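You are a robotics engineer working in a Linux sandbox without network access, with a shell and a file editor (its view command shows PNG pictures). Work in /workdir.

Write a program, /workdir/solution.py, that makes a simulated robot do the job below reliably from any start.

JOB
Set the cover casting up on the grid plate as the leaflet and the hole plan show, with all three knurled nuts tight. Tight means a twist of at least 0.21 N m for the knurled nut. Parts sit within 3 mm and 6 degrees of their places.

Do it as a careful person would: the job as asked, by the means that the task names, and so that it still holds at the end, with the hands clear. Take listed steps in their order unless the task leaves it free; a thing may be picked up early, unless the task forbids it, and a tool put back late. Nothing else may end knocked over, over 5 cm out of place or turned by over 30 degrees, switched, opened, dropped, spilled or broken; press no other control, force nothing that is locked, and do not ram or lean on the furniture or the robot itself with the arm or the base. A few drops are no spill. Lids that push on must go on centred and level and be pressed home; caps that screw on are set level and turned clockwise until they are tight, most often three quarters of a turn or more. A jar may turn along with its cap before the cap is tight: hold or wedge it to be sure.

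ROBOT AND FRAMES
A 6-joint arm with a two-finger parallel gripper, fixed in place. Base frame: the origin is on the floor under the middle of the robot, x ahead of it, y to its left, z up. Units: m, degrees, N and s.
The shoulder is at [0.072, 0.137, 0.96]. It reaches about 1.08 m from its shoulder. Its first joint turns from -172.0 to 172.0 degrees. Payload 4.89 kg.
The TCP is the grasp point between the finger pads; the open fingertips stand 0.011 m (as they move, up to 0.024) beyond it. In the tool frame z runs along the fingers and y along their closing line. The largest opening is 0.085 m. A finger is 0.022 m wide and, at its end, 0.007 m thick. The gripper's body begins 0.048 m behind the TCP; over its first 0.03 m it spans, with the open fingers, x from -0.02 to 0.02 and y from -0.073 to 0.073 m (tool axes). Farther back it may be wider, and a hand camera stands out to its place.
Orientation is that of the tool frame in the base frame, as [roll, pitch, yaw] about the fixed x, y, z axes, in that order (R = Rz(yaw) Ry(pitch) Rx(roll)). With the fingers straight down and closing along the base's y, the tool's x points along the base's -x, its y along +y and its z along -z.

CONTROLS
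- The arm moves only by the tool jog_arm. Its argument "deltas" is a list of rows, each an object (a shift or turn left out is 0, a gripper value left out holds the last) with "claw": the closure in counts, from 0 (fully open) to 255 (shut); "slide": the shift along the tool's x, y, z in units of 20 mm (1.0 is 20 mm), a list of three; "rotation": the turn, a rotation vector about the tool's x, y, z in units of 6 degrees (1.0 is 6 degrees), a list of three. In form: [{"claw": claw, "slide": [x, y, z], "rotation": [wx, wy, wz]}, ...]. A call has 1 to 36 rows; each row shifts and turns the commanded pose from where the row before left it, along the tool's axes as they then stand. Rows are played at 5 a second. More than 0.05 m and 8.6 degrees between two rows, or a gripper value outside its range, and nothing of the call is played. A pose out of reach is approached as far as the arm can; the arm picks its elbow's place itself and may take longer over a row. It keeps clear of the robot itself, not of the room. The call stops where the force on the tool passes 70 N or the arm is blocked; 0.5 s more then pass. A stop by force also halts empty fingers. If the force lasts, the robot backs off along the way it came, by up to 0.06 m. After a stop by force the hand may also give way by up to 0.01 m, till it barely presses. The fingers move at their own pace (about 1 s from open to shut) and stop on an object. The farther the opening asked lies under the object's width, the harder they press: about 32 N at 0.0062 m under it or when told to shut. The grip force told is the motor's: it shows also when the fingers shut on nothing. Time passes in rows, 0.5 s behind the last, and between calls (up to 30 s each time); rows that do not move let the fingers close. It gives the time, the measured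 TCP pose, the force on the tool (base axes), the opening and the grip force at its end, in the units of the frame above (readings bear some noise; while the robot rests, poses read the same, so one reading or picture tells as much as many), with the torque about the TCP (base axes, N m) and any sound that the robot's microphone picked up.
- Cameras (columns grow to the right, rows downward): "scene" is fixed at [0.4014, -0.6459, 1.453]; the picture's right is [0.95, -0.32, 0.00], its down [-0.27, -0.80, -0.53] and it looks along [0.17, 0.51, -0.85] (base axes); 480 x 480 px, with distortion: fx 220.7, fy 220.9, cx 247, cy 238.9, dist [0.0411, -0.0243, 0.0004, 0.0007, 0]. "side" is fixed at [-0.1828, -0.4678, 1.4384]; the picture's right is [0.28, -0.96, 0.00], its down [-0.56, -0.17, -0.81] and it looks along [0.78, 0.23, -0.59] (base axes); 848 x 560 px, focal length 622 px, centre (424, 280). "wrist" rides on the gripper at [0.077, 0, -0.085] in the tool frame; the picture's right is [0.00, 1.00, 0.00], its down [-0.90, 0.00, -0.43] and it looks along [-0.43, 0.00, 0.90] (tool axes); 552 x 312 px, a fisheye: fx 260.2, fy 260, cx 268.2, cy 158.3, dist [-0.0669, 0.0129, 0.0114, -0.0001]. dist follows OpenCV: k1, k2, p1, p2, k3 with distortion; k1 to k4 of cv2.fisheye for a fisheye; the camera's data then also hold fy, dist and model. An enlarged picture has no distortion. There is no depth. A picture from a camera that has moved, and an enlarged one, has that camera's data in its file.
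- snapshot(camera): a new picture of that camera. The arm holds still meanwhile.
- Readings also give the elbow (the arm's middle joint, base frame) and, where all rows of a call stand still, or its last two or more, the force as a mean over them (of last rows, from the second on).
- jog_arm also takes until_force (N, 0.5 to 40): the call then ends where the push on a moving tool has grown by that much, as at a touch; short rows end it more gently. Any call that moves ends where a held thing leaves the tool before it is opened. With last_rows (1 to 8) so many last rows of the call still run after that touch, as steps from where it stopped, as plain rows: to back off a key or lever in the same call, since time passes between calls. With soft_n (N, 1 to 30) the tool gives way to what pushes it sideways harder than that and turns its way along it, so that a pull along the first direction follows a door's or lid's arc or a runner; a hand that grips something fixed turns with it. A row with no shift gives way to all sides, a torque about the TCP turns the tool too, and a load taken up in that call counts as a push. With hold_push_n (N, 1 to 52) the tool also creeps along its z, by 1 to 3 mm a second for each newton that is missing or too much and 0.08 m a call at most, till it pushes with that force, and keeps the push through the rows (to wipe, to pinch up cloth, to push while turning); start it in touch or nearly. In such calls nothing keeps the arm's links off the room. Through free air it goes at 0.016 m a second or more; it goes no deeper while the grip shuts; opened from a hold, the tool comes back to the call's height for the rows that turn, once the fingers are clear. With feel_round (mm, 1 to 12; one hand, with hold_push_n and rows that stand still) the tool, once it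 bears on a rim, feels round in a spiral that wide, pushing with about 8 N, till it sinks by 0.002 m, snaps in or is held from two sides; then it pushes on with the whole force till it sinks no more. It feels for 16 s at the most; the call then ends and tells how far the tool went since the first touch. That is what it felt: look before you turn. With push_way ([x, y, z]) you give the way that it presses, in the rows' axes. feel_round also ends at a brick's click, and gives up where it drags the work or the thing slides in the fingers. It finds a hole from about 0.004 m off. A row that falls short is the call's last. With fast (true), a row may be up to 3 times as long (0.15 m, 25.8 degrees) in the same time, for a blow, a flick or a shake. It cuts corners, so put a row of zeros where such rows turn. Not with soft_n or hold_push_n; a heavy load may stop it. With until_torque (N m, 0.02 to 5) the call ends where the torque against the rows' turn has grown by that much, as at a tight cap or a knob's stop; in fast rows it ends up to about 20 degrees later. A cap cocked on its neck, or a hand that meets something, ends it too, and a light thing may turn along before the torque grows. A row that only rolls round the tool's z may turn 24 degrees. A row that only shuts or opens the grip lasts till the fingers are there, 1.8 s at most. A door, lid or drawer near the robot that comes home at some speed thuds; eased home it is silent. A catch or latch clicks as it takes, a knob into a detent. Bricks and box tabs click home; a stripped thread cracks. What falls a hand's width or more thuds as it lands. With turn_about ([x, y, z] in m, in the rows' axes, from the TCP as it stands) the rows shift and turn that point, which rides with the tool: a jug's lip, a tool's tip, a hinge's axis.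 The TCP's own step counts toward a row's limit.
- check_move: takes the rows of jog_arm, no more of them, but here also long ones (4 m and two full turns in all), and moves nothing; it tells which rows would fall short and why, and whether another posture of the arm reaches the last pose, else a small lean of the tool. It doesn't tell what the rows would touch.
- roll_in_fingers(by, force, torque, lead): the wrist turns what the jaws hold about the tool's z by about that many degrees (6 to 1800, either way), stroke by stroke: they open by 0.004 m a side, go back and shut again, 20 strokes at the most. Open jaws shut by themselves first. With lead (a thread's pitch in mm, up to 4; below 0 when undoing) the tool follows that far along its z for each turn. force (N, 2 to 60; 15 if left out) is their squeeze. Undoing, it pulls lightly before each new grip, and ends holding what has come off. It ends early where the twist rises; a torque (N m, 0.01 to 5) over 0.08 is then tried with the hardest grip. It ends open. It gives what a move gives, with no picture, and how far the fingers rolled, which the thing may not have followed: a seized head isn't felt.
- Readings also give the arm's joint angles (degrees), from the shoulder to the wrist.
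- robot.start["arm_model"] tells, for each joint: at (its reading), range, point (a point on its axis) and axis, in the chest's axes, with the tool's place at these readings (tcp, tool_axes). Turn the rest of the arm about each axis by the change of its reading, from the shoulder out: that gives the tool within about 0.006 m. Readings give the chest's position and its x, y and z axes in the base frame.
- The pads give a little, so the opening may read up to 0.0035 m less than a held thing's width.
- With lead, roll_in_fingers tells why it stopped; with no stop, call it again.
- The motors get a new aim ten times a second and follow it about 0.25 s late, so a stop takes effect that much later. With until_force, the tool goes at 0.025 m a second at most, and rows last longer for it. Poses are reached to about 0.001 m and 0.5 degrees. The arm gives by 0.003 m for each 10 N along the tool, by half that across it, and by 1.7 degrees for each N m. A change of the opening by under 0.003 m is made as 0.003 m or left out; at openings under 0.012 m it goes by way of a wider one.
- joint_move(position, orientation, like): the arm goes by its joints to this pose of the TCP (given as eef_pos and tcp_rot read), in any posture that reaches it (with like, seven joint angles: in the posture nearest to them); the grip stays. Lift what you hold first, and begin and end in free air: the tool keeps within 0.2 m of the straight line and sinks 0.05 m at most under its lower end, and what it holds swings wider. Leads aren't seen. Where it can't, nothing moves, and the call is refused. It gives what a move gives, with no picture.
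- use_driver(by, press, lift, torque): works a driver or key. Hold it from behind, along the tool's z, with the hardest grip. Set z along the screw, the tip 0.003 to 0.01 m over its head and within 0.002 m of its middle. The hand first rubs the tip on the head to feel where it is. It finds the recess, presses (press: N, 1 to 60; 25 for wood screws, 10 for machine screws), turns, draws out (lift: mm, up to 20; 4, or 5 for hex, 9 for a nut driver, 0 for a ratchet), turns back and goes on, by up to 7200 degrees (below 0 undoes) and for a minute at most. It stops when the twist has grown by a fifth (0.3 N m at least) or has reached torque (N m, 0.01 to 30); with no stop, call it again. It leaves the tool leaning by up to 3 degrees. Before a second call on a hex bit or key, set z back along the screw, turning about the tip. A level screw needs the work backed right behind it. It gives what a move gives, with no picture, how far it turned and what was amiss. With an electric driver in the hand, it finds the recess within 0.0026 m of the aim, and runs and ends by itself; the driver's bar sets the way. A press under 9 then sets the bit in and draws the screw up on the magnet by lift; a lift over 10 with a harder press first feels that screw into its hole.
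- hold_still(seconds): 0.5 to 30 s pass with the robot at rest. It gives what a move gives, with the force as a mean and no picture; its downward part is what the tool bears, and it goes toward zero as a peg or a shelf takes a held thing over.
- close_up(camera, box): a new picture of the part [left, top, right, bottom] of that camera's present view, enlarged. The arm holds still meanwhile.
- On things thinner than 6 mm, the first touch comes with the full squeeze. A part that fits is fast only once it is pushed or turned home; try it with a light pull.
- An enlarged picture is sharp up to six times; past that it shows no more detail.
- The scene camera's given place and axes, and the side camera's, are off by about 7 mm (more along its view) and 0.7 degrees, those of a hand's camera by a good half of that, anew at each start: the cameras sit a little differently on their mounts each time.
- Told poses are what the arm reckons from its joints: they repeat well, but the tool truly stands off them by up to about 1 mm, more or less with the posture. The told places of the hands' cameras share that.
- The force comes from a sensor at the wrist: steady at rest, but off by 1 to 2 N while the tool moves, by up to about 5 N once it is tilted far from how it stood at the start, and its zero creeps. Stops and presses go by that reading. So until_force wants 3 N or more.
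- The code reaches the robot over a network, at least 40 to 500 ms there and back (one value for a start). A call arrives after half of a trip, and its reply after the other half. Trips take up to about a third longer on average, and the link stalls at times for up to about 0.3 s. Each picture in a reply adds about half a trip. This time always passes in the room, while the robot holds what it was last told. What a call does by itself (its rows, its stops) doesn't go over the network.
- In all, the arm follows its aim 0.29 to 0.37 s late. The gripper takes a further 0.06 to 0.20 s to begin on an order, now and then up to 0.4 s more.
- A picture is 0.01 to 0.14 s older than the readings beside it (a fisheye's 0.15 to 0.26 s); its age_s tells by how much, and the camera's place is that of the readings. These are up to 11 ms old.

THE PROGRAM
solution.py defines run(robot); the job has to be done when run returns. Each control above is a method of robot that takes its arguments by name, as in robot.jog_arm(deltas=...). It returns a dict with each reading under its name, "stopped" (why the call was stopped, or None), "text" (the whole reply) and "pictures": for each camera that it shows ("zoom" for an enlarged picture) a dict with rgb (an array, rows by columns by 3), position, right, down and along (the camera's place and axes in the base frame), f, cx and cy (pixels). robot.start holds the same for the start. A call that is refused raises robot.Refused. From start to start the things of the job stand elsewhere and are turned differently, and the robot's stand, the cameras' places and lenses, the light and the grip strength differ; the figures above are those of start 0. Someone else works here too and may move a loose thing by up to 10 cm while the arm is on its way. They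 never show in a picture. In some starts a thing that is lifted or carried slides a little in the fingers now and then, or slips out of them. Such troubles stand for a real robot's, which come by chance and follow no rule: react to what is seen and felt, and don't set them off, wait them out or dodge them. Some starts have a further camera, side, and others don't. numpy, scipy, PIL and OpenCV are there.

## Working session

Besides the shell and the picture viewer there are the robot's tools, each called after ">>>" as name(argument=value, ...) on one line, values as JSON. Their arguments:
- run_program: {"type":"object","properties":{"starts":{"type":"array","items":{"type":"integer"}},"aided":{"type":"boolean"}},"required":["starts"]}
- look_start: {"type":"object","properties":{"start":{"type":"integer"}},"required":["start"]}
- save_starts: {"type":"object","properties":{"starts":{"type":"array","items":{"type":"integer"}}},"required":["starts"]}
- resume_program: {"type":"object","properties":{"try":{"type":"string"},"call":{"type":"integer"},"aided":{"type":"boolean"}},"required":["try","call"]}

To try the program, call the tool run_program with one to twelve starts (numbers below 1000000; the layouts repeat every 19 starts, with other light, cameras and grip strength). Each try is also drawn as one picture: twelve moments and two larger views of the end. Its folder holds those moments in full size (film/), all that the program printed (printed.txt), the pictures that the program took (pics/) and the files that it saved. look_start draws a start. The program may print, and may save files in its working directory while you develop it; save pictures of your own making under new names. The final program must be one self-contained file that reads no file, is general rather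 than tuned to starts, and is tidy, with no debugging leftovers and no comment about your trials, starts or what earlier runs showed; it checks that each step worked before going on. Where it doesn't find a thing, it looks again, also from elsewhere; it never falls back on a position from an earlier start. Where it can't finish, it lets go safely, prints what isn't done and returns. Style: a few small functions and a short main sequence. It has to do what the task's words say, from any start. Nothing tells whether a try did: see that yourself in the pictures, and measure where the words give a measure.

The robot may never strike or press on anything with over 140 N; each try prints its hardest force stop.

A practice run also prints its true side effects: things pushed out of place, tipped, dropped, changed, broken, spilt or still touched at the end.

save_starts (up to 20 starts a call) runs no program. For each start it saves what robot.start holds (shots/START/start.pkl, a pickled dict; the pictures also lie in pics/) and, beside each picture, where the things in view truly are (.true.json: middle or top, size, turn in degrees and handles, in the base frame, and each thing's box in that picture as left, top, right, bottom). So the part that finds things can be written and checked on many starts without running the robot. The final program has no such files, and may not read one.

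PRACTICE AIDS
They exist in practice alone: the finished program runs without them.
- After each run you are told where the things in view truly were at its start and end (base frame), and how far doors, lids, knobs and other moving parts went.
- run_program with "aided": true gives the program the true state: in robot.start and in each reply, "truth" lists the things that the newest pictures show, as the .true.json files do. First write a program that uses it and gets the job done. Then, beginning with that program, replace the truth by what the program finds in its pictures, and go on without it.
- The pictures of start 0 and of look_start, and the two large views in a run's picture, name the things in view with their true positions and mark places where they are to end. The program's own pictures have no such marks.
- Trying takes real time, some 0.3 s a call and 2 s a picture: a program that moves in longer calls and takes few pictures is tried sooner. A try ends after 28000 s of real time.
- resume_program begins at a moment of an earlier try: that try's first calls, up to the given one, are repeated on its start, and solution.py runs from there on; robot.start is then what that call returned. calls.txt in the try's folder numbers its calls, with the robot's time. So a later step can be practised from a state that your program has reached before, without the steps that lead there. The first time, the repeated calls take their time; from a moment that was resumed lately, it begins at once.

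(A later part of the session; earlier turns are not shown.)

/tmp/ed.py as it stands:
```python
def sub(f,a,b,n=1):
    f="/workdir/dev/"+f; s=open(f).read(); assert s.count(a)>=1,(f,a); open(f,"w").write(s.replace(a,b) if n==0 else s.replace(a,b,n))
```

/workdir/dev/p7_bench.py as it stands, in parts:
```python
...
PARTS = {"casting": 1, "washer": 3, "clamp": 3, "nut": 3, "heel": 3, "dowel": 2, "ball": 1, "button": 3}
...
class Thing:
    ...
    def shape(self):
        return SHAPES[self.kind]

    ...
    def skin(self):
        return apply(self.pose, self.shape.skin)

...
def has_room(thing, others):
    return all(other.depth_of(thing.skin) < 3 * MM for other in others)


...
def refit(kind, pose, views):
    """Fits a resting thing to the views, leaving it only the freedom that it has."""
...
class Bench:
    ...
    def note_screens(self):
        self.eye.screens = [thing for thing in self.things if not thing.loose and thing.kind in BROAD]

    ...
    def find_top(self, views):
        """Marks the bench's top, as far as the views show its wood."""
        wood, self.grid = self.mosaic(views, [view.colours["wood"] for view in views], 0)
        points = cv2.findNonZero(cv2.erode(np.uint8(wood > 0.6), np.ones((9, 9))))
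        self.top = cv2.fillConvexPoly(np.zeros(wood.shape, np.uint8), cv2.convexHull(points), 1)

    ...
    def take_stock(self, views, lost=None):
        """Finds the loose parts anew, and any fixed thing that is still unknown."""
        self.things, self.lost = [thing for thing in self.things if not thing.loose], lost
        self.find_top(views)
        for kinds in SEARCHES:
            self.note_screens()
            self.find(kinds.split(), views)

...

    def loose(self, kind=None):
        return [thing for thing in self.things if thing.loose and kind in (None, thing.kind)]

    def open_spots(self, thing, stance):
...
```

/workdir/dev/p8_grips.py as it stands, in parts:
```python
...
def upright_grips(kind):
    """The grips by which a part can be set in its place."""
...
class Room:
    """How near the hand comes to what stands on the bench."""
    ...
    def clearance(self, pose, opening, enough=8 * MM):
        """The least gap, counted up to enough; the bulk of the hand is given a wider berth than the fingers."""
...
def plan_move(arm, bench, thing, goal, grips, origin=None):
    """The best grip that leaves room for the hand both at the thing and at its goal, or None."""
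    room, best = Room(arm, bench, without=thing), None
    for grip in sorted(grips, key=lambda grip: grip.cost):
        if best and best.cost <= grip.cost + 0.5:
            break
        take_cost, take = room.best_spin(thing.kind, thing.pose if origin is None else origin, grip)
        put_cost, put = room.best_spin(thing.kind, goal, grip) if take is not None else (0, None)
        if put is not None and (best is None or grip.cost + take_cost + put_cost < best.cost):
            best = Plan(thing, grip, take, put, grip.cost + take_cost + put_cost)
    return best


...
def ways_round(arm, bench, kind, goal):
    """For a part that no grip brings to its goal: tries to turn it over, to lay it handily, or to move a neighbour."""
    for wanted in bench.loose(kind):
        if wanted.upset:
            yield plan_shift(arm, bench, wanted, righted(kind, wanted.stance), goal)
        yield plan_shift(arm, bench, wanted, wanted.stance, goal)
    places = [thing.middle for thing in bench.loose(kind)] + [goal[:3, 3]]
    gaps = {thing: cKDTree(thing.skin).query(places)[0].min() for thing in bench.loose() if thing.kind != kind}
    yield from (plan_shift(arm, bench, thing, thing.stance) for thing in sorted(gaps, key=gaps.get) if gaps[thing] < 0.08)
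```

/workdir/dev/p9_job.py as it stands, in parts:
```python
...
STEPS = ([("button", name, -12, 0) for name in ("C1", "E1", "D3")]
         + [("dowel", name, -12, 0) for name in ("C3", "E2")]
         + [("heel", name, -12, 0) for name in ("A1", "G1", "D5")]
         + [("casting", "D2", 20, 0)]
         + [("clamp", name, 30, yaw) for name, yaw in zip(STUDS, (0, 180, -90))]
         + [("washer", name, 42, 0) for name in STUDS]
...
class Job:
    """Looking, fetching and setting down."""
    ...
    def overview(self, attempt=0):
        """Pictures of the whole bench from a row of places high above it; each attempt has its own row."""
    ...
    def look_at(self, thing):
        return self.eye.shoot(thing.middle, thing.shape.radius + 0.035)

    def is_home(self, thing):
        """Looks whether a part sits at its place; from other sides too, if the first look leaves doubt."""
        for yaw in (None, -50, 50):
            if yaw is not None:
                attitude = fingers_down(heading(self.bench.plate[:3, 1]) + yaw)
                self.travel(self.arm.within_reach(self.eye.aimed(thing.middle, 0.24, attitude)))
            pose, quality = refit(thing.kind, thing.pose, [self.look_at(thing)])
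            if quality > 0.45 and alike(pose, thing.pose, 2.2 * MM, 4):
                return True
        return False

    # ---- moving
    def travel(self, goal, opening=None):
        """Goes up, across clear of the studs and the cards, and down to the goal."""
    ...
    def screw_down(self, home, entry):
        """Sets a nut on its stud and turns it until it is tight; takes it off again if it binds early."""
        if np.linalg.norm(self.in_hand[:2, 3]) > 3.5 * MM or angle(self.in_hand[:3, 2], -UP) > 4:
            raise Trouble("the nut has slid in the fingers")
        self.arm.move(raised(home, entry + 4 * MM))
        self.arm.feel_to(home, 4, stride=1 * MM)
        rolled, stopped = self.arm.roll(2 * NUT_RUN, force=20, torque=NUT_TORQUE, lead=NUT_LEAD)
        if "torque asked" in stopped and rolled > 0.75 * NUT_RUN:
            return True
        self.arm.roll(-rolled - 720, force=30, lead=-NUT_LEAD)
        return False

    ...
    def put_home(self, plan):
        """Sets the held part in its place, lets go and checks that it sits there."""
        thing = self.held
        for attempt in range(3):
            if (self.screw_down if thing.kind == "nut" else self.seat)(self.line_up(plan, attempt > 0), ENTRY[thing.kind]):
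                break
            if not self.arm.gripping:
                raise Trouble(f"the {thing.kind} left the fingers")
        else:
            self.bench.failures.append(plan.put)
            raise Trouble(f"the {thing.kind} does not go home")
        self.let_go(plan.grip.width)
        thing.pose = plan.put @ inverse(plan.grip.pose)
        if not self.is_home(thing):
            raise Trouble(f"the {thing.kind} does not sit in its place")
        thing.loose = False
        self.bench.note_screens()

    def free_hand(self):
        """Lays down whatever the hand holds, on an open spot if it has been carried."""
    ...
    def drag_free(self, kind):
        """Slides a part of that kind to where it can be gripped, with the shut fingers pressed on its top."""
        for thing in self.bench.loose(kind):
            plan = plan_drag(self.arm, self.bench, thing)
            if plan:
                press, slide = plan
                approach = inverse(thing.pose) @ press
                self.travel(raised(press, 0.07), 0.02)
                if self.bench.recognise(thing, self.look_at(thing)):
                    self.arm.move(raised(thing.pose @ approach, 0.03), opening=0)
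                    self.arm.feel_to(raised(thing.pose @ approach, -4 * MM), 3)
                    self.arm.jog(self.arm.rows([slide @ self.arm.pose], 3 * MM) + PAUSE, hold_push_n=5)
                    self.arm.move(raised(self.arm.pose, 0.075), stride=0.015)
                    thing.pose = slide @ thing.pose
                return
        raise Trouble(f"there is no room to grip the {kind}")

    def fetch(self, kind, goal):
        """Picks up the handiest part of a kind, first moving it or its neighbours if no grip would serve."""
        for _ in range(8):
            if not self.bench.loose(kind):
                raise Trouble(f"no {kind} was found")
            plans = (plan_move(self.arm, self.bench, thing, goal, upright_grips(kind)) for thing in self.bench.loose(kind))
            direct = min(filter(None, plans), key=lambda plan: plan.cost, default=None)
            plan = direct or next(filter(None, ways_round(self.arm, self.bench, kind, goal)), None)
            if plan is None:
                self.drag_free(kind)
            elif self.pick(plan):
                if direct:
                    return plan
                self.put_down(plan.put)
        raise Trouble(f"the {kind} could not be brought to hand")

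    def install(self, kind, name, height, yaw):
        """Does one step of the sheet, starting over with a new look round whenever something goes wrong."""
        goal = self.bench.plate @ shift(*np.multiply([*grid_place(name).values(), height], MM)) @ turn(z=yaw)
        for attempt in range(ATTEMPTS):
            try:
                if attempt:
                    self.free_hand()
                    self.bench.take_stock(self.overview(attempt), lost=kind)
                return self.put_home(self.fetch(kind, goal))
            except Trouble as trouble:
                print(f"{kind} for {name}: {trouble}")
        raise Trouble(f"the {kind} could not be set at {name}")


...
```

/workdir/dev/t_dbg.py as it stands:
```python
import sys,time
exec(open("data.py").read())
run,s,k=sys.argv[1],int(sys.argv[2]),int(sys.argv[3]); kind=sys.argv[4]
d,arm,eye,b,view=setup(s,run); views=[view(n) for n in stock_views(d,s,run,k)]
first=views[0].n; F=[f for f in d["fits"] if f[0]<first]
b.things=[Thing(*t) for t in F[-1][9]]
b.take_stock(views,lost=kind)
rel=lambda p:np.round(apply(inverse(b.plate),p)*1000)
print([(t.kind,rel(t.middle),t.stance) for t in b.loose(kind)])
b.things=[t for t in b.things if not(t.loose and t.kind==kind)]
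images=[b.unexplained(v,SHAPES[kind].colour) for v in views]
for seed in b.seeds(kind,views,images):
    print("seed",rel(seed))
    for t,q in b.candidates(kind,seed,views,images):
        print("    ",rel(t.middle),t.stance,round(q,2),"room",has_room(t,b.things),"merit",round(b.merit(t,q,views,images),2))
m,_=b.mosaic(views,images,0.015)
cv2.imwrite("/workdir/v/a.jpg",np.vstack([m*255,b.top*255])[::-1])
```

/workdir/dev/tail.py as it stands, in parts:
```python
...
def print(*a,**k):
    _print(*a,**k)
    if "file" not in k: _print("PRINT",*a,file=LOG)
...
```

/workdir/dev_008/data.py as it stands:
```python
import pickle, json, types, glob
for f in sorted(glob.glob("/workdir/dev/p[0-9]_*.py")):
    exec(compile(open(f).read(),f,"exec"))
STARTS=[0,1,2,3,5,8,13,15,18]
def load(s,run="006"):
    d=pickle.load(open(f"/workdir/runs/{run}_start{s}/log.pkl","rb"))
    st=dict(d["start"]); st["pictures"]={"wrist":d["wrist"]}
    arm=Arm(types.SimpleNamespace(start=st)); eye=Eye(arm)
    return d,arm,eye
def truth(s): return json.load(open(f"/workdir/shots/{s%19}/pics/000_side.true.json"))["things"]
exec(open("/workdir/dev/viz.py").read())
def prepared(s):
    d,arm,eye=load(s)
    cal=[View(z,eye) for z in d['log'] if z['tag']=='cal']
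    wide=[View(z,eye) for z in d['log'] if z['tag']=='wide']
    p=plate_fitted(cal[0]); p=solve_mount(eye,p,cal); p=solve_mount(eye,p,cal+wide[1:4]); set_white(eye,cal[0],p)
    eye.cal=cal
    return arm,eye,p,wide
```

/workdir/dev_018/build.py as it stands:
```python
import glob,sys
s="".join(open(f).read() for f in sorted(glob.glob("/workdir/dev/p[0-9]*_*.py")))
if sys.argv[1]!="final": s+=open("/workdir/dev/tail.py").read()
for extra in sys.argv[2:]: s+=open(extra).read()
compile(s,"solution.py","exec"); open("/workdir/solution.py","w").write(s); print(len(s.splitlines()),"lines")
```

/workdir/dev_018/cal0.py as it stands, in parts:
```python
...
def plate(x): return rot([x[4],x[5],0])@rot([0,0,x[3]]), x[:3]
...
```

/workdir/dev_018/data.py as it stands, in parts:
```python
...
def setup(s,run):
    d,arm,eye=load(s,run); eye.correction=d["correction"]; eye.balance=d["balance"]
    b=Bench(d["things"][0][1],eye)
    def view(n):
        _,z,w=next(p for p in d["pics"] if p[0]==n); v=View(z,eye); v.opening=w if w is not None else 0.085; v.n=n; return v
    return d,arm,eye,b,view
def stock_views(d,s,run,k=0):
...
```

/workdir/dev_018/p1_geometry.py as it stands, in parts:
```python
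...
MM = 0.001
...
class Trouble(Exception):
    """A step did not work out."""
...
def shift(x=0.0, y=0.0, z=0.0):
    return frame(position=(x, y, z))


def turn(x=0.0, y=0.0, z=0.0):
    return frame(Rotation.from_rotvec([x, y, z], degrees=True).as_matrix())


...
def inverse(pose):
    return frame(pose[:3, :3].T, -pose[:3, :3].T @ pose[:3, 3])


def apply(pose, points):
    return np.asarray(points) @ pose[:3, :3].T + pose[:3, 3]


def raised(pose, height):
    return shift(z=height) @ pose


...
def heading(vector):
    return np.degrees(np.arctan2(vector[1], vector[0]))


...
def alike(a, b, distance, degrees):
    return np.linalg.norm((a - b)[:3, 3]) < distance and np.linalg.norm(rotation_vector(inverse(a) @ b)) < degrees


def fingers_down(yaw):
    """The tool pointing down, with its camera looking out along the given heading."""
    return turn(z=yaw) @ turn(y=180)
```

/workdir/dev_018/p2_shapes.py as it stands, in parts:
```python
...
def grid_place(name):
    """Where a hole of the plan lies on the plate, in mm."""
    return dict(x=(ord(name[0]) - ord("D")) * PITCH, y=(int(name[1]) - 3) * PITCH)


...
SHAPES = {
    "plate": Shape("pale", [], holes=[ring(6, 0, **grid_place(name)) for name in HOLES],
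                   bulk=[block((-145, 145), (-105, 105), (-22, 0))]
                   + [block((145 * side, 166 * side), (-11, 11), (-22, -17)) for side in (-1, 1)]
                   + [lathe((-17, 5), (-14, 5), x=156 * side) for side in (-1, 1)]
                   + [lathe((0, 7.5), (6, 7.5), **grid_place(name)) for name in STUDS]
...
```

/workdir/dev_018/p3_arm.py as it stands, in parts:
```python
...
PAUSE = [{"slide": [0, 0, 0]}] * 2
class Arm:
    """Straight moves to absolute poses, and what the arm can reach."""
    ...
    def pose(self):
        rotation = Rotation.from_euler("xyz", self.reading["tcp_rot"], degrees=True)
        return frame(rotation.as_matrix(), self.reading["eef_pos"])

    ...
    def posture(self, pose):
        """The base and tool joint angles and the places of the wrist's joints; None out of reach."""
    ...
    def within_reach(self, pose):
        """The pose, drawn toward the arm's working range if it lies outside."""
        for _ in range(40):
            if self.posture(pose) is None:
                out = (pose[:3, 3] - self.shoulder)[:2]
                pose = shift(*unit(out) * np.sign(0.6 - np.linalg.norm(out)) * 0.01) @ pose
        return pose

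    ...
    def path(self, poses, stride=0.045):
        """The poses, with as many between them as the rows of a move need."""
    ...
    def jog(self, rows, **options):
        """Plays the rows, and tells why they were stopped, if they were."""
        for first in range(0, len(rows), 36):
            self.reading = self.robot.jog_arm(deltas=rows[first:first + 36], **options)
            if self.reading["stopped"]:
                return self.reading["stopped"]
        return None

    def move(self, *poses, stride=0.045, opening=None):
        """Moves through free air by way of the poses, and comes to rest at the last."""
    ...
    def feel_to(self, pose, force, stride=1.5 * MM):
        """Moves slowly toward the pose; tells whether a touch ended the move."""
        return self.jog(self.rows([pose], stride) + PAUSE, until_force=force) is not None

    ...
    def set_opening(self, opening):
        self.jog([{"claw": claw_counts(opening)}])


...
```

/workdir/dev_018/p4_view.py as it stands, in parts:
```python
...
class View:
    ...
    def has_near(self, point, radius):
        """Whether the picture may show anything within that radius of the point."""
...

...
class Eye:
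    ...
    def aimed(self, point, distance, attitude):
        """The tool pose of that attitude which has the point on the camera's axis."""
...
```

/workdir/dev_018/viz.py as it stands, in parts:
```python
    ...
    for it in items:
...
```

```bash
cd /workdir/dev; grep -A22 "^drag_free" /workdir/runs/019_start6/log.txt | cut -c1-230; echo; grep -A22 "^drag_free" /workdir/runs/020_start15/log.txt | cut -c1-230
```

```text
drag_free ('button',)
  #13 t=248 jog_arm rows=14  pos=[0.6915, -0.2728, 0.8628] F=[-0.6, 0.3, 0.0] T=[-0.04, -0.08, 0.0] w=0.02 g=0.0 stop=None
  #14 t=250 jog_arm rows=3  pos=[0.6929, -0.2739, 0.8545] F=[-0.3, 0.6, 0.2] T=[-0.07, -0.04, 0.0] w=0.02 g=0.1 stop=None
  fit #15 button q=0.95 d=[ 0.2 -0.3 -0.1] r=[-4.3 -3.2 -0.6]
  rivals [(0, 0.31), (1, 0.97), (1, 0.97), (2, 0.19)]
  #16 t=252 jog_arm rows=3  pos=[0.6914, -0.2721, 0.8132] F=[-0.6, 0.4, -0.5] T=[-0.05, -0.1, -0.01] w=0.0 g=18.9 stop=None
  #17 t=257 jog_arm rows=25 {'until_force': 3} pos=[0.6905, -0.2726, 0.7835] F=[-0.5, 0.6, 0.0] T=[-0.09, -0.09, 0.0] w=0.0 g=18.8 stop=stopped in row 24: the force on the tool changed by as much as was asked; the commanded pose n
  #18 t=261 jog_arm rows=16 {'hold_push_n': 5} pos=[0.713, -0.2404, 0.7835] F=[-2.0, -1.1, 5.1] T=[-0.1, -0.08, -0.01] w=0.0 g=12.6 stop=None
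  #19 t=263 jog_arm rows=7  pos=[0.7128, -0.2397, 0.8552] F=[-0.4, 0.9, -1.3] T=[-0.15, -0.05, -0.02] w=0.0 g=19.3 stop=None
pick button at [ -28. -129.  -12.] cost 4.2 lean 5/0
  #20 t=266 jog_arm rows=5  pos=[0.7101, -0.2442, 0.863] F=[-0.5, 0.9, -0.8] T=[-0.12, -0.08, -0.01] w=0.04 g=0.2 stop=None
  #21 t=268 jog_arm rows=3  pos=[0.7101, -0.2443, 0.8375] F=[-0.5, 0.7, -0.1] T=[-0.09, -0.08, -0.01] w=0.04 g=0.0 stop=None
  fit #22 button q=0.97 d=[ 1.5 -2.8 -0.1] r=[3.9 2.9 0.1]
  rivals [(0, 0.27), (1, 0.97), (1, 0.96), (2, 0.3)]
  #23 t=270 jog_arm rows=3  pos=[0.713, -0.2485, 0.8128] F=[-0.5, 0.5, 0.3] T=[-0.06, -0.08, -0.01] w=0.04 g=0.0 stop=None
  #24 t=273 jog_arm rows=14 {'until_force': 5} pos=[0.712, -0.2485, 0.767] F=[-0.5, 0.7, 0.3] T=[-0.09, -0.08, 0.0] w=0.04 g=0.0 stop=None
  #25 t=275 jog_arm rows=1  pos=[0.7121, -0.2486, 0.7672] F=[-0.3, 0.6, 0.3] T=[-0.14, -0.05, -0.01] w=0.032 g=22.7 stop=None
  #26 t=276 jog_arm rows=6  pos=[0.7116, -0.2484, 0.7969] F=[-0.3, 0.9, -1.1] T=[-0.13, -0.05, -0.01] w=0.032 g=23.5 stop=None
put_down at [ -10. -160.    5.]
  #27 t=280 jog_arm rows=15  pos=[0.677, -0.2367, 0.8652] F=[0.1, 0.9, -0.3] T=[-0.11, 0.0, 0.0] w=0.032 g=23.3 stop=None
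  #28 t=282 jog_arm rows=4  pos=[0.6759, -0.2369, 0.7874] F=[-0.3, 0.7, -0.2] T=[-0.1, -0.04, -0.02] w=0.032 g=23.6 stop=None
  #29 t=286 jog_arm rows=18 {'until_force': 4} pos=[0.6762, -0.2361, 0.7672] F=[-0.4, 1.0, 0.6] T=[-0.15, -0.1, 0.0] w=0.032 g=23.0 stop=stopped in row 16: the force on the tool changed by as much as was asked; the commanded pose 
  #30 t=287 jog_arm rows=1  pos=[0.6762, -0.2361, 0.7672] F=[-0.6, 0.9, 0.5] T=[-0.12, -0.08, -0.01] w=0.0412 g=0.0 stop=None

drag_free ('clamp',)
  #13 t=530 jog_arm rows=13  pos=[0.5739, -0.3179, 0.8618] F=[0.6, 0.1, -0.4] T=[-0.01, 0.07, -0.02] w=0.02 g=0.1 stop=None
  #14 t=531 jog_arm rows=3  pos=[0.5737, -0.3163, 0.856] F=[0.3, -0.2, -0.3] T=[0.05, 0.05, -0.02] w=0.02 g=0.1 stop=None
  fit #15 clamp q=0.91 d=[-0.1 -0.3 -0.4] r=[-0.  -0.1 -0.3]
  rivals [(0, 0.0), (0, 0.0), (1, 0.18), (1, 0.26), (4, 0.71), (4, 0.91)]
  #16 t=535 jog_arm rows=3  pos=[0.5722, -0.3175, 0.8155] F=[0.3, -0.4, 0.0] T=[0.05, 0.04, 0.01] w=0.0 g=33.6 stop=None
  #17 t=540 jog_arm rows=25 {'until_force': 3} pos=[0.5726, -0.3174, 0.7857] F=[0.1, -0.3, 0.3] T=[0.02, -0.02, 0.0] w=0.0 g=33.0 stop=stopped in row 23: the force on the tool changed by as much as was asked; the commanded pose no
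  #18 t=544 jog_arm rows=16 {'hold_push_n': 5} pos=[0.5409, -0.2954, 0.7858] F=[1.5, -1.3, 5.8] T=[0.0, -0.05, 0.0] w=0.0 g=33.8 stop=None
  #19 t=547 jog_arm rows=7  pos=[0.5401, -0.2938, 0.8587] F=[-0.2, 0.1, -0.6] T=[0.0, -0.02, 0.0] w=0.0 g=33.4 stop=None
pick clamp at [  28. -165.  -12.] cost 7.7 lean 46/45
  #20 t=553 jog_arm rows=17  pos=[0.5326, -0.299, 0.8541] F=[1.5, -0.8, 1.4] T=[-0.04, 0.3, 0.19] w=0.0187 g=0.1 stop=None
  #21 t=555 jog_arm rows=3  pos=[0.5326, -0.2984, 0.8399] F=[1.3, -0.9, 1.7] T=[-0.08, 0.3, 0.21] w=0.0187 g=0.0 stop=None
  fit #22 clamp q=0.96 d=[ 1.7 -1.8 -0. ] r=[-0.  -0.  -0.1]
  rivals [(0, 0.72), (0, 0.62), (1, 0.18), (1, 0.63), (4, 0.95), (4, 0.96)]
  #23 t=558 jog_arm rows=3  pos=[0.534, -0.2998, 0.8145] F=[1.2, -1.0, 1.5] T=[-0.04, 0.26, 0.23] w=0.0187 g=0.0 stop=None
  #24 t=561 jog_arm rows=14 {'until_force': 5} pos=[0.5343, -0.2999, 0.7695] F=[1.2, -0.9, 1.6] T=[-0.07, 0.27, 0.21] w=0.0187 g=0.0 stop=None
  #25 t=563 jog_arm rows=1  pos=[0.5342, -0.3, 0.7698] F=[1.5, 0.0, 3.8] T=[-0.13, 0.31, 0.18] w=0.012 g=43.6 stop=None
  #26 t=565 jog_arm rows=6  pos=[0.5346, -0.2999, 0.7998] F=[1.4, -0.6, -0.8] T=[-0.05, 0.26, 0.19] w=0.012 g=44.0 stop=None
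put_down at [221.  67.  34.]
  #27 t=570 jog_arm rows=21  pos=[0.5674, -0.5954, 0.8934] F=[-0.3, 0.2, -2.7] T=[-0.04, -0.02, -0.02] w=0.012 g=43.5 stop=None
  #28 t=571 jog_arm rows=4  pos=[0.5674, -0.5962, 0.8163] F=[0.1, 0.4, -2.8] T=[-0.06, 0.01, -0.03] w=0.012 g=43.9 stop=None
  #29 t=576 jog_arm rows=19 {'until_force': 4} pos=[0.5678, -0.5965, 0.795] F=[-0.2, -0.3, -0.5] T=[-0.01, -0.03, -0.05] w=0.012 g=44.0 stop=stopped in row 18: the force on the tool changed by as much as was asked; the commanded p
  #30 t=577 jog_arm rows=1  pos=[0.5678, -0.5966, 0.795] F=[-0.4, 0.2, -0.8] T=[-0.05, -0.01, -0.01] w=0.0216 g=0.2 stop=None
```

```bash
cd /workdir/dev; grep -n "^101 \|^ *101 \|^ *102 " /workdir/runs/018_start10/calls.txt | cut -c1-200; cat > t_way.py <<'E'
exec(open("data.py").read())
d,arm,eye,b,view=setup(10,"018")
F=[f for f in d["fits"] if f[0]<=97][-1]; b.things=[Thing(*t) for t in F[9]]
b.find_top([view(n) for n in stock_views(d,10,"018",0)])
th=min(b.loose("button"),key=lambda t:np.linalg.norm(t.middle-apply(F[6],SHAPES["button"].middle))); th.pose=F[6]
goal=b.plate@shift(0,0,-.012)
plan=next(filter(None,ways_round(arm,b,"button",goal)))
rel=lambda p:np.round(apply(inverse(b.plate),p)*1000)
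print(rel(plan.take[:3,3]),rel(plan.put[:3,3]),arm.posture(plan.take)[:2],arm.posture(plan.put)[:2])
room=Room(arm,b,without=th); load=apply(inverse(plan.grip.pose),th.shape.corners); plate=b.plate
for lift, draw in ((0.075, 0.0), (0.075, 0.07), (0.13, 0.12), (0.22, 0.15)):
    ends = [raised(pose, max(plate[2, 3] + lift - apply(pose, load)[:, 2].min(), 0)) for pose in (raised(plan.take,.03), raised(plan.put,.02))]
    drawn = [shift(*-np.clip(apply(inverse(plate), pose[:3, 3])[1] + 0.05, 0, draw) * plate[:3, 1]) @ pose for pose in ends]
    way = [ends[0], *(drawn if draw else []), ends[1]]
    print(lift,[(round(room.clearance(p,0.032)*1000,1),round(arm.posture(p)[1])) for p in arm.path(way,0.02)])
E
python3 t_way.py
```

```text
101:101 286.3 s jog_arm
102:102 288.4 s jog_arm
[-208.  193.    7.] [210.  50.   8.] (np.float64(-30.049837663193756), np.float64(5.96390569518849)) (np.float64(-60.05115533144533), np.float64(74.95857791604479))
0.075 [(8.0, 6), (8.0, 9), (8.0, 12), (8.0, 16), (8.0, 19), (8.0, 22), (8.0, 25), (8.0, 28), (8.0, 31), (8.0, 34), (8.0, 37), (8.0, 40), (8.0, 43), (8.0, 46), (8.0, 49), (8.0, 52), (8.0, 55), (8.0, 58), (8.0, 61), (8.0, 63), (8.0, 66), (8.0, 69), (8.0, 72), (8.0, 75)]
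0.075 [(8.0, 6), (8.0, 6), (8.0, 7), (8.0, 7), (8.0, 7), (8.0, 10), (8.0, 14), (8.0, 17), (8.0, 20), (8.0, 23), (8.0, 26), (8.0, 29), (8.0, 32), (8.0, 35), (8.0, 38), (8.0, 40), (8.0, 43), (8.0, 46), (8.0, 49), (8.0, 52), (8.0, 54), (8.0, 57), (8.0, 60), (8.0, 62), (8.0, 65), (8.0, 68), (8.0, 71), (8.0, 73), (8.0, 74), (8.0, 74), (8.0, 75), (8.0, 75)]
0.13 [(8.0, 6), (8.0, 6), (8.0, 7), (8.0, 7), (8.0, 7), (8.0, 8), (8.0, 8), (8.0, 8), (8.0, 12), (8.0, 15), (8.0, 18), (8.0, 21), (8.0, 24), (8.0, 27), (8.0, 30), (8.0, 33), (8.0, 36), (8.0, 39), (8.0, 42), (8.0, 45), (8.0, 48), (8.0, 50), (8.0, 53), (8.0, 56), (8.0, 59), (8.0, 61), (8.0, 64), (8.0, 67), (8.0, 70), (8.0, 72), (8.0, 73), (8.0, 74), (8.0, 74), (8.0, 75), (8.0, 75)]
0.22 [(8.0, 6), (8.0, 6), (8.0, 7), (8.0, 7), (8.0, 7), (8.0, 8), (8.0, 8), (8.0, 9), (8.0, 9), (8.0, 12), (8.0, 15), (8.0, 18), (8.0, 21), (8.0, 24), (8.0, 27), (8.0, 30), (8.0, 33), (8.0, 36), (8.0, 39), (8.0, 42), (8.0, 45), (8.0, 47), (8.0, 50), (8.0, 53), (8.0, 56), (8.0, 59), (8.0, 61), (8.0, 64), (8.0, 67), (8.0, 70), (8.0, 72), (8.0, 73), (8.0, 74), (8.0, 74), (8.0, 75), (8.0, 75)]
```

```bash
cd /workdir/dev; sed -i 's/th.pose=F\[6\]/th.pose=[f for f in d["fits"] if f[0]==94][0][6]/' t_way.py; cat >> t_way.py <<'E'
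h=view(97).hand; print(rel(h[:3,3]),arm.posture(h)[:2],h.round(2),plan.take.round(2),plan.put.round(2),sep="\n")
for lift in (0,0.01,0.027,0.08): print(room.clearance(raised(h,lift),0.0323),room.tree.query(apply(raised(h,lift),load))[0].min())
print([(t.kind,rel(t.middle),t.loose) for t in b.things])
E
python3 t_way.py | cut -c1-900; sed -n 70,98p /workdir/runs/018_start10/log.txt | cut -c1-400
```

```text
[-209.  197.    5.] [210.  50.   5.] (np.float64(-29.67746665460538), np.float64(6.6866414028234225)) (np.float64(-60.051518068184976), np.float64(74.95821517894662))
0.075 [(8.0, 7), (8.0, 10), (8.0, 13), (8.0, 16), (8.0, 20), (8.0, 23), (8.0, 26), (8.0, 29), (8.0, 32), (8.0, 35), (8.0, 38), (8.0, 41), (8.0, 44), (8.0, 47), (8.0, 50), (8.0, 53), (8.0, 55), (8.0, 58), (8.0, 61), (8.0, 64), (8.0, 67), (8.0, 69), (8.0, 72), (8.0, 75)]
0.075 [(8.0, 7), (8.0, 7), (8.0, 7), (8.0, 8), (8.0, 8), (8.0, 11), (8.0, 14), (8.0, 17), (8.0, 20), (8.0, 24), (8.0, 27), (8.0, 30), (8.0, 32), (8.0, 35), (8.0, 38), (8.0, 41), (8.0, 44), (8.0, 47), (8.0, 49), (8.0, 52), (8.0, 55), (8.0, 58), (8.0, 60), (8.0, 63), (8.0, 66), (8.0, 68), (8.0, 71), (8.0, 73), (8.0, 74), (8.0, 74), (8.0, 75), (8.0, 75)]
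  #68 t=191 jog_arm rows=3  pos=[0.5574, -0.3231, 0.8064] F=[-1.2, -0.9, -0.1] T=[0.16, -0.19, 0.03] w=0.0195 g=36.7 stop=None
  #69 t=195 jog_arm rows=15 {'until_force': 8} pos=[0.557, -0.3226, 0.791] F=[-1.5, 0.1, 0.7] T=[0.12, -0.18, 0.03] w=0.0195 g=36.4 stop=stopped in row 15: the force on the tool changed by as much as was asked; the commanded pose now lies on the row's line, as far along as the tool got
  #70 t=197 jog_arm rows=1  pos=[0.557, -0.3226, 0.791] F=[-1.3, -0.4, 0.7] T=[0.12, -0.2, 0.03] w=0.0271 g=0.0 stop=None
  #71 t=199 jog_arm rows=6  pos=[0.5576, -0.3221, 0.8408] F=[-0.9, -0.7, -0.1] T=[0.13, -0.14, 0.0] w=0.0271 g=0.0 stop=None
is_home 
  fit #72 button q=0.81 d=[ 0.4 -0.2 -0.1] r=[ 0. -0. -0.]
install ======== ('button', 'D3', -12, 0)
pick button at [-202.   26.   -6.] cost 1.8 lean 0/0
  #73 t=204 jog_arm rows=14  pos=[0.7995, -0.233, 0.8619] F=[-0.8, -0.7, 0.5] T=[0.09, -0.13, -0.01] w=0.0271 g=0.1 stop=None
  fit #74 button q=0.66 d=[0.  0.1 0.1] r=[ 0.  0. -0.]
  rivals [(0, 0.66), (1, 0.3), (1, 0.27), (2, 0.55)]
  #75 t=206 jog_arm rows=3  pos=[0.8002, -0.2319, 0.8334] F=[0.1, -0.3, 0.7] T=[0.06, 0.0, 0.01] w=0.0271 g=0.0 stop=None
  #76 t=210 jog_arm rows=14 {'until_force': 5} pos=[0.8001, -0.2318, 0.7893] F=[-0.3, -0.3, 0.1] T=[0.06, -0.04, 0.03] w=0.0271 g=0.1 stop=None
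  #77 t=211 jog_arm rows=1  pos=[0.8002, -0.2319, 0.7894] F=[-0.4, -0.4, 0.5] T=[0.06, -0.06, 0.03] w=0.0195 g=36.8 stop=None
  #78 t=213 jog_arm rows=6  pos=[0.8001, -0.2316, 0.8194] F=[-0.4, 0.1, -1.0] T=[0.02, -0.07, 0.01] w=0.0195 g=36.8 stop=None
  #79 t=216 jog_arm rows=12  pos=[0.7109, -0.2996, 0.8857] F=[0.0, -0.3, -0.3] T=[0.07, -0.01, 0.01] w=0.0271 g=0.0 stop=None
PRINT button for D3: TEST DROP at row 5
free_hand 
  #80 t=220 jog_arm rows=11  pos=[0.8972, -0.0491, 1.0522] F=[-0.6, -0.3, 0.1] T=[0.05, -0.1, 0.01] w=0.0851 g=0.2 stop=None
  #82 t=223 jog_arm rows=7  pos=[0.8074, -0.1691, 1.0519] F=[-0.1, -0.3, 0.0] T=[0.06, -0.03, 0.01] w=0.0851 g=0.1 stop=None
  #84 t=225 jog_arm rows=7  pos=[0.6897, -0.288, 1.0524] F=[0.4, -0.4, 0.4] T=[0.06, 0.05, 0.01] w=0.0851 g=0.1 stop=None
  #86 t=228 jog_arm rows=7  pos=[0.5706, -0.4064, 1.0513] F=[0.0, -0.1, 0.4] T=[0.02, -0.02, 0.02] w=0.0851 g=0.1 stop=None
  #88 t=231 jog_arm rows=7  pos=[0.4519, -0.5254, 1.0534] F=[-0.5, -0.2, -0.1] T=[0.05, -0.07, 0.02] w=0.0851 g=0.1 stop=None
  #90 t=233 jog_arm rows=7  pos=[0.3326, -0.6438, 1.0531] F=[0.2, 0.4, 0.0] T=[-0.03, 0.03, 0.0] w=0.0851 g=0.1 stop=None
stock: sheet[177. 294.] plan[-243.  305.] rack[-300.  -25.] holder[ 345. -100.] casting[325.  85.] washer[ 345. -150.] washer[345. -50.] washer[ 345. -100.] clamp[233. -50.] clamp[ 406. -213.] clamp[ 192. -152.] nut[445. -19.] dowel[-422.  -60.] nut[ 551. -176.] nut[ 289. -206.] dowel[-409. -109.] heel[  25. -159.] heel[-206.   78.] heel[-123. -134.] ball[-54. 120.] button[-209.  199.]L
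pick button at [-209.  199.  -12.] cost 6.0 lean 15/0
  #92 t=270 jog_arm rows=19  pos=[0.9254, -0.3469, 0.8631] F=[-1.3, -0.7, -0.4] T=[0.11, -0.19, 0.06] w=0.0393 g=0.1 stop=None
  #93 t=272 jog_arm rows=3  pos=[0.924, -0.3447, 0.839] F=[-1.5, -0.8, 0.5] T=[0.13, -0.19, 0.07] w=0.0393 g=0.1 stop=None
  fit #94 button q=0.96 d=[ 0.6 -0.2 -0. ] r=[-4.4 -8.8  3. ]Traceback (most recent call last):
  File "/workdir/dev/t_way.py", line 15, in <module>
    print(lift,[(round(room.clearance(p,0.032)*1000,1),round(arm.posture(p)[1])) for p in arm.path(way,0.02)])
                                                             ~~~~~~~~~~~~~~^^^
TypeError: 'NoneType' object is not subscriptable
```

```bash
cd /workdir/dev; cat > t_home.py <<'E'
import os,sys
os.environ["OMP_NUM_THREADS"]="1"; os.environ["OPENBLAS_NUM_THREADS"]="1"
exec(open("data.py").read())
def one(a):
    run,s=a; d,arm,eye,b,view=setup(s,run); out=[]
    goals=[(k,n,b.plate@shift(*np.multiply([*grid_place(n).values(),h],MM))@turn(z=y)) for k,n,h,y in STEPS]
    for f in d["fits"]:
        if f[8]!="is_home": continue
        b.things=[Thing(*t) for t in f[9]]; b.note_screens(); v=view(f[0]); done=sum(not t.loose and t.kind in PARTS for t in b.things)
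        pose,q=refit(f[1],f[2],[v]); out.append(("true",f[1],q,alike(pose,f[2],2.2*MM,4),run,s,f[0]))
        b.things=[t for t in b.things]; 
        for k,n,g in goals[done+1:]:
            m=apply(g,SHAPES[k].middle)
            if v.has_near(m,-0.012):
                if k=="washer" and done<9 or k=="nut" and done<12 or k=="clamp" and done<8: continue
                pose,q=refit(k,g,[v]); out.append(("empty",k,q,alike(pose,g,2.2*MM,4),run,s,f[0],n))
    return out
if __name__=="__main__":
    import multiprocessing as mp
    jobs=[(r,int(dd.split("start")[1])) for r in sys.argv[1].split(",") for dd in sorted(glob.glob(f"/workdir/runs/{r}_start*")) if os.path.exists(dd+"/log.pkl")]
    with mp.Pool(2) as p: R=sum(p.map(one,jobs),[])
    for k in PARTS:
        for w in ("true","empty"):
            X=[r for r in R if r[0]==w and r[1]==k]
            if X: print(k,w,len(X),"accepted",sum(r[2]>0.45 and r[3] for r in X),"q pct",np.percentile([r[2] for r in X],[0,5,50,95,100]).round(2), [(r[4:],round(r[2],2)) for r in X if (r[2]>0.45 and r[3])!=(w=="true")][:5])
E
time python3 t_home.py 013,018,009
```

```text
casting true 25 accepted 25 q pct [0.76 0.8  0.84 0.89 0.94] []
casting empty 39 accepted 0 q pct [0.01 0.04 0.18 0.32 0.41] []
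washer true 65 accepted 65 q pct [0.58 0.67 0.81 0.94 0.95] []
washer empty 72 accepted 0 q pct [0.19 0.23 0.27 0.32 0.37] []
clamp true 72 accepted 72 q pct [0.81 0.85 0.91 0.95 0.98] []
clamp empty 73 accepted 0 q pct [0.02 0.07 0.15 0.26 0.65] []
nut true 62 accepted 62 q pct [0.62 0.66 0.72 0.82 0.84] []
nut empty 65 accepted 0 q pct [0.01 0.04 0.12 0.16 0.17] []
heel true 77 accepted 77 q pct [0.88 0.98 1.   1.   1.  ] []
heel empty 8 accepted 0 q pct [0.   0.   0.   0.09 0.12] []
dowel true 53 accepted 53 q pct [0.65 0.75 0.97 1.   1.  ] []
dowel empty 47 accepted 0 q pct [0. 0. 0. 0. 0.] []
ball true 19 accepted 19 q pct [0.93 0.94 0.98 1.   1.  ] []
ball empty 21 accepted 0 q pct [0.   0.   0.   0.08 0.12] []
button true 84 accepted 84 q pct [0.48 0.62 0.82 0.93 0.97] []
button empty 1 accepted 0 q pct [0.11 0.11 0.11 0.11 0.11] []
real	0m52.795s
user	0m55.069s
sys	0m30.028s
```

```bash
cd /workdir/dev; python3 - <<'E'
exec(open("/tmp/ed.py").read())
sub("p9_job.py",'''    def is_home(self, thing):
        """Looks whether a part sits at its place; from other sides too, if the first look leaves doubt."""
        for yaw in (None, -50, 50):
            if yaw is not None:
                attitude = fingers_down(heading(self.bench.plate[:3, 1]) + yaw)
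                self.travel(self.arm.within_reach(self.eye.aimed(thing.middle, 0.24, attitude)))
            pose, quality = refit(thing.kind, thing.pose, [self.look_at(thing)])
            if quality > 0.45 and alike(pose, thing.pose, 2.2 * MM, 4):
                return True
        return False
''','''    def is_home(self, thing, side=None):
        """Looks whether a part sits at its place: from where the hand is, or from that side of it."""
        if side is not None:
            attitude = fingers_down(heading(self.bench.plate[:3, 1]) + side)
            self.travel(self.arm.within_reach(self.eye.aimed(thing.middle, 0.24, attitude)))
        pose, quality = refit(thing.kind, thing.pose, [self.look_at(thing)])
        return quality > 0.45 and alike(pose, thing.pose, 2.2 * MM, 4)

    def look_anew(self, placed, attempt):
        """Takes stock after some trouble; tells whether the part has dropped into its place by itself."""
        home = placed.kind != "nut" and self.is_home(placed, side=(-30, 30)[attempt % 2])
        views = self.overview(attempt)
        self.bench.things += [placed] * home
        self.bench.take_stock(views, lost=placed.kind)
        return home
''')
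sub("p9_job.py","        if not self.is_home(thing):\n","        if not any(self.is_home(thing, side) for side in (None, -50, 50)):\n")
sub("p9_job.py",'''                if attempt:
                    self.free_hand()
                    self.bench.take_stock(self.overview(attempt), lost=kind)
                return self.put_home(self.fetch(kind, goal))
''','''                self.free_hand()
                if attempt == 0 or not self.look_anew(Thing(kind, goal), attempt):
                    self.put_home(self.fetch(kind, goal))
                return
''')
sub("p9_job.py","            way = [ends[0], *(drawn if draw else []), ends[1]]\n","            way = [self.arm.within_reach(pose) for pose in (ends[0], *(drawn if draw else []), ends[1])]\n")
sub("p9_job.py","for thing in self.bench.loose(kind):\n            plan = plan_drag","for thing in self.bench.wanted(kind):\n            plan = plan_drag")
sub("p9_job.py","            if not self.bench.loose(kind):","            if not self.bench.wanted(kind):")
sub("p9_job.py","upright_grips(kind)) for thing in self.bench.loose(kind))","upright_grips(kind)) for thing in self.bench.wanted(kind))")
sub("p8_grips.py","    for wanted in bench.loose(kind):","    for wanted in bench.wanted(kind):")
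sub("p8_grips.py","[thing.middle for thing in bench.loose(kind)]","[thing.middle for thing in bench.wanted(kind)]")
sub("p8_grips.py","for thing in bench.loose() if thing.kind != kind}","for thing in bench.loose() if thing not in bench.wanted(kind)}")
sub("p8_grips.py",'''    room, best = Room(arm, bench, without=thing), None
    for grip in sorted''','''    if not has_room(Thing(thing.kind, goal), [other for other in bench.loose() if other is not thing]):
        return None
    room, best = Room(arm, bench, without=thing), None
    for grip in sorted''')
sub("p7_bench.py",'''    def loose(self, kind=None):
        return [thing for thing in self.things if thing.loose and kind in (None, thing.kind)]
''','''    def loose(self):
        return [thing for thing in self.things if thing.loose]

    def wanted(self, kind):
        """The loose parts of a kind; while any lie on the plate, only those."""
        parts = [thing for thing in self.loose() if thing.kind == kind]
        return [thing for thing in parts if thing.skin[:, 2].min() > self.plate[2, 3] - 2 * MM] or parts
''')
E
grep -n "loose(" p*.py t_mc.py x_*.py tail.py; cat x_tight.py; cat t_mc.py
```

```text
p7_bench.py:243:    def loose(self):
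p7_bench.py:248:        parts = [thing for thing in self.loose() if thing.kind == kind]
p8_grips.py:141:    if not has_room(Thing(thing.kind, goal), [other for other in bench.loose() if other is not thing]):
p8_grips.py:191:    gaps = {thing: cKDTree(thing.skin).query(places)[0].min() for thing in bench.loose() if thing not in bench.wanted(kind)}
t_mc.py:14:        c=b.loose(st[0]); t=c[rng.integers(len(c))]; t.pose=goal_of(b,*st); t.loose=False
t_mc.py:15:    kind=STEPS[k][0]; goal=goal_of(b,*STEPS[k]); c=b.loose(kind); t=c[rng.integers(len(c))]

def AFTER(job):
    arm=job.arm
    for nut in [t for t in job.bench.things if t.kind=="nut" and not t.loose]:
        grip=upright_grips("nut")[0]; tool=Room(arm,job.bench,without=nut).best_spin("nut",nut.pose,grip)[1]
        job.travel(raised(tool,0.04),0.036); arm.feel_to(tool,5,4*MM); arm.set_opening(0); a=arm.pose; t0=arm.reading["torque"][2]; out=[]
        for _ in range(8):
            arm.jog([{"rotation":[0,0,0.6/6]}]+PAUSE); tq=arm.reading["torque"][2]-t0
            out.append((round(float(rotation_vector(inverse(a)@arm.pose)[2]),1),round(tq,2)))
            if abs(tq)>0.26: break
        print("twist test",out); job.let_go(0.029)
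import os,sys,time
os.environ["OMP_NUM_THREADS"]="1"; os.environ["OPENBLAS_NUM_THREADS"]="1"
exec(open("data.py").read())
RUNS={**{s:"008" for s in (0,1,2,4,5,8,15)},**{s:"009" for s in (3,6,7,9,10,11,12,13,14,16,17)}}
CACHE={}
def world(s):
    if s not in CACHE:
        d,arm,eye,b,view=setup(s,RUNS[s]); b.find_top([view(n) for n in stock_views(d,s,RUNS[s])]); CACHE[s]=arm,b,pickle.load(open(f"/tmp/bench{s}.pkl","rb"))
    arm,b,th=CACHE[s]; b.things=[Thing(*t) for t in th]; b.failures.clear(); return arm,b
def goal_of(b,kind,name,height,yaw): return b.plate @ shift(*np.multiply([*grid_place(name).values(), height], MM)) @ turn(z=yaw)
def scene(seed):
    rng=np.random.default_rng(seed); s=list(RUNS)[seed%18]; arm,b=world(s); k=rng.integers(len(STEPS))
    for st in STEPS[:k]:
        c=b.loose(st[0]); t=c[rng.integers(len(c))]; t.pose=goal_of(b,*st); t.loose=False
    kind=STEPS[k][0]; goal=goal_of(b,*STEPS[k]); c=b.loose(kind); t=c[rng.integers(len(c))]
    mode=rng.choice(["moved","dropped"]); home=t.middle; others=[o for o in b.things if o is not t]
    tilts=[t.stance] if mode=="moved" else {"button":[1,1,1,0,2],"nut":[0,1,2],"washer":[0,1],"clamp":[0,2,3,4]}.get(kind,[1] if kind in PEGS else [0])
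    for _ in range(300):
        p=home+(goal[:3,3]-home)*(rng.random()**2 if mode=="dropped" else 0); a=rng.random()*360
        p=p+turn(z=a)[:3,0]*(rng.uniform(0.03,0.1) if mode=="moved" else rng.random()**2*0.15*(1 if kind in PEGS+("nut",) else 0.2))
        local=apply(inverse(b.plate),p); onplate=abs(local[0])<0.14 and abs(local[1])<0.1
        if onplate and mode=="moved": continue
        i=np.linalg.norm((b.grid-p)[...,:2],axis=2).argmin()
        if not b.top.ravel()[i]: continue
        floor=max(b.supports(p)); floor=floor if any(abs(floor-b.height-h)<0.002 for h in (0,0.018,0.022,0.052)) else b.height
        t.pose=resting(kind,turn(z=rng.random()*360)@STANCES[rng.choice(tilts)],p,floor)
        if all(o.depth_of(t.skin)<(0.3*MM if mode=="dropped" or o.kind=="rack" else -8*MM) and t.depth_of(o.skin[np.linalg.norm(o.skin-t.middle,axis=1)<0.2] if o.kind not in CARDS and np.linalg.norm(o.middle-t.middle)<0.2 else o.skin[:1])<0.3*MM for o in others): break
    else: return None
    for o in c:
        if o is not t: o.kind_=o.kind; b.things.remove(o)
    return s,arm,b,t,goal,mode,floor-b.height
def one(seed):
    sc=scene(seed)
    if sc is None: return None
    s,arm,b,t,goal,mode,fl=sc; t0=time.time(); where=np.round(apply(inverse(b.plate),t.middle)*1000); tilt=int(t.stance); moves=[]; r=np.linalg.norm((t.middle-arm.shoulder)[:2])
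    ok=False
    for _ in range(5):
        if plan_move(arm,b,t,goal,upright_grips(t.kind)): ok=True; break
        plan=next(filter(None,ways_round(arm,b,t.kind,goal)),None)
        if plan is None: break
        plan.thing.pose=plan.put@inverse(plan.grip.pose); moves.append(plan.thing.kind)
    return seed,s,t.kind,str(mode),tilt,where,round(fl*1000),round(r,2),ok,moves,round(time.time()-t0,1)
if __name__=="__main__":
    import multiprocessing as mp,collections
    with mp.Pool(2) as p: R=[r for r in p.map(one,eval(sys.argv[1]),4) if r]
    S=collections.defaultdict(list)
    for r in R: S[r[2],r[3],r[4]].append(r)
    for k in sorted(S): print(k,len(S[k]),"fail",sum(not r[8] for r in S[k]),"shifted",sum(len(r[9])>0 for r in S[k]),"max t",max(r[10] for r in S[k]))
    for r in R:
        if not r[8]: print(r)
```

```bash
cd /workdir/dev; sed -i 's/b\.loose(st\[0\])/b.wanted(st[0])/; s/c=b\.loose(kind)/c=b.wanted(kind)/' t_mc.py; sed -i 's/b\.loose(kind)/b.wanted(kind)/' t_dbg.py; python3 - <<'E'
exec(open("/tmp/ed.py").read())
sub("p9_job.py",'''        self.arm.feel_to(home, 4, stride=1 * MM)
''','''        self.arm.feel_to(home, 4, stride=1 * MM)
        if not self.arm.gripping:
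            return False
''')
E
cat > x_hover.py <<'E'

RNG=[None]; DROPPED=set()
def _wrap(name):
    f=getattr(Job,name)
    def g(self,home,entry):
        if RNG[0] is None: RNG[0]=np.random.default_rng(int(abs(self.bench.plate[0,3])*1e6)+1)
        n=sum(not t.loose and t.kind in PARTS for t in self.bench.things); first=n not in DROPPED; DROPPED.add(n)
        if first and n!=16 and RNG[0].random()<0.33:
            h=RNG[0].uniform(4,20); self.arm.move(raised(home,entry+h*MM)); self.arm.set_opening(self.arm.opening+0.012); self.arm.jog(PAUSE*2)
            raise Trouble(f"TEST DROP from {h:.0f} mm")
        if first and n==16: BIND.append(RNG[0].choice([200,700,1300]))
        return f(self,home,entry)
    setattr(Job,name,g)
_wrap("seat"); _wrap("screw_down")
BIND=[]; _roll=Arm.roll
def _bind(self,degrees,**k):
    if BIND:
        r,_=_roll(self,BIND.pop(),**k); print("TEST BIND after",r); return r,"torque asked"
    return _roll(self,degrees,**k)
Arm.roll=_bind
_anew=Job.look_anew
def _la(self,*a):
    r=_anew(self,*a)
    if r: print("fell home")
    return r
Job.look_anew=_la
E
python3 build.py dev x_hover.py
```

```text
1552 lines
```

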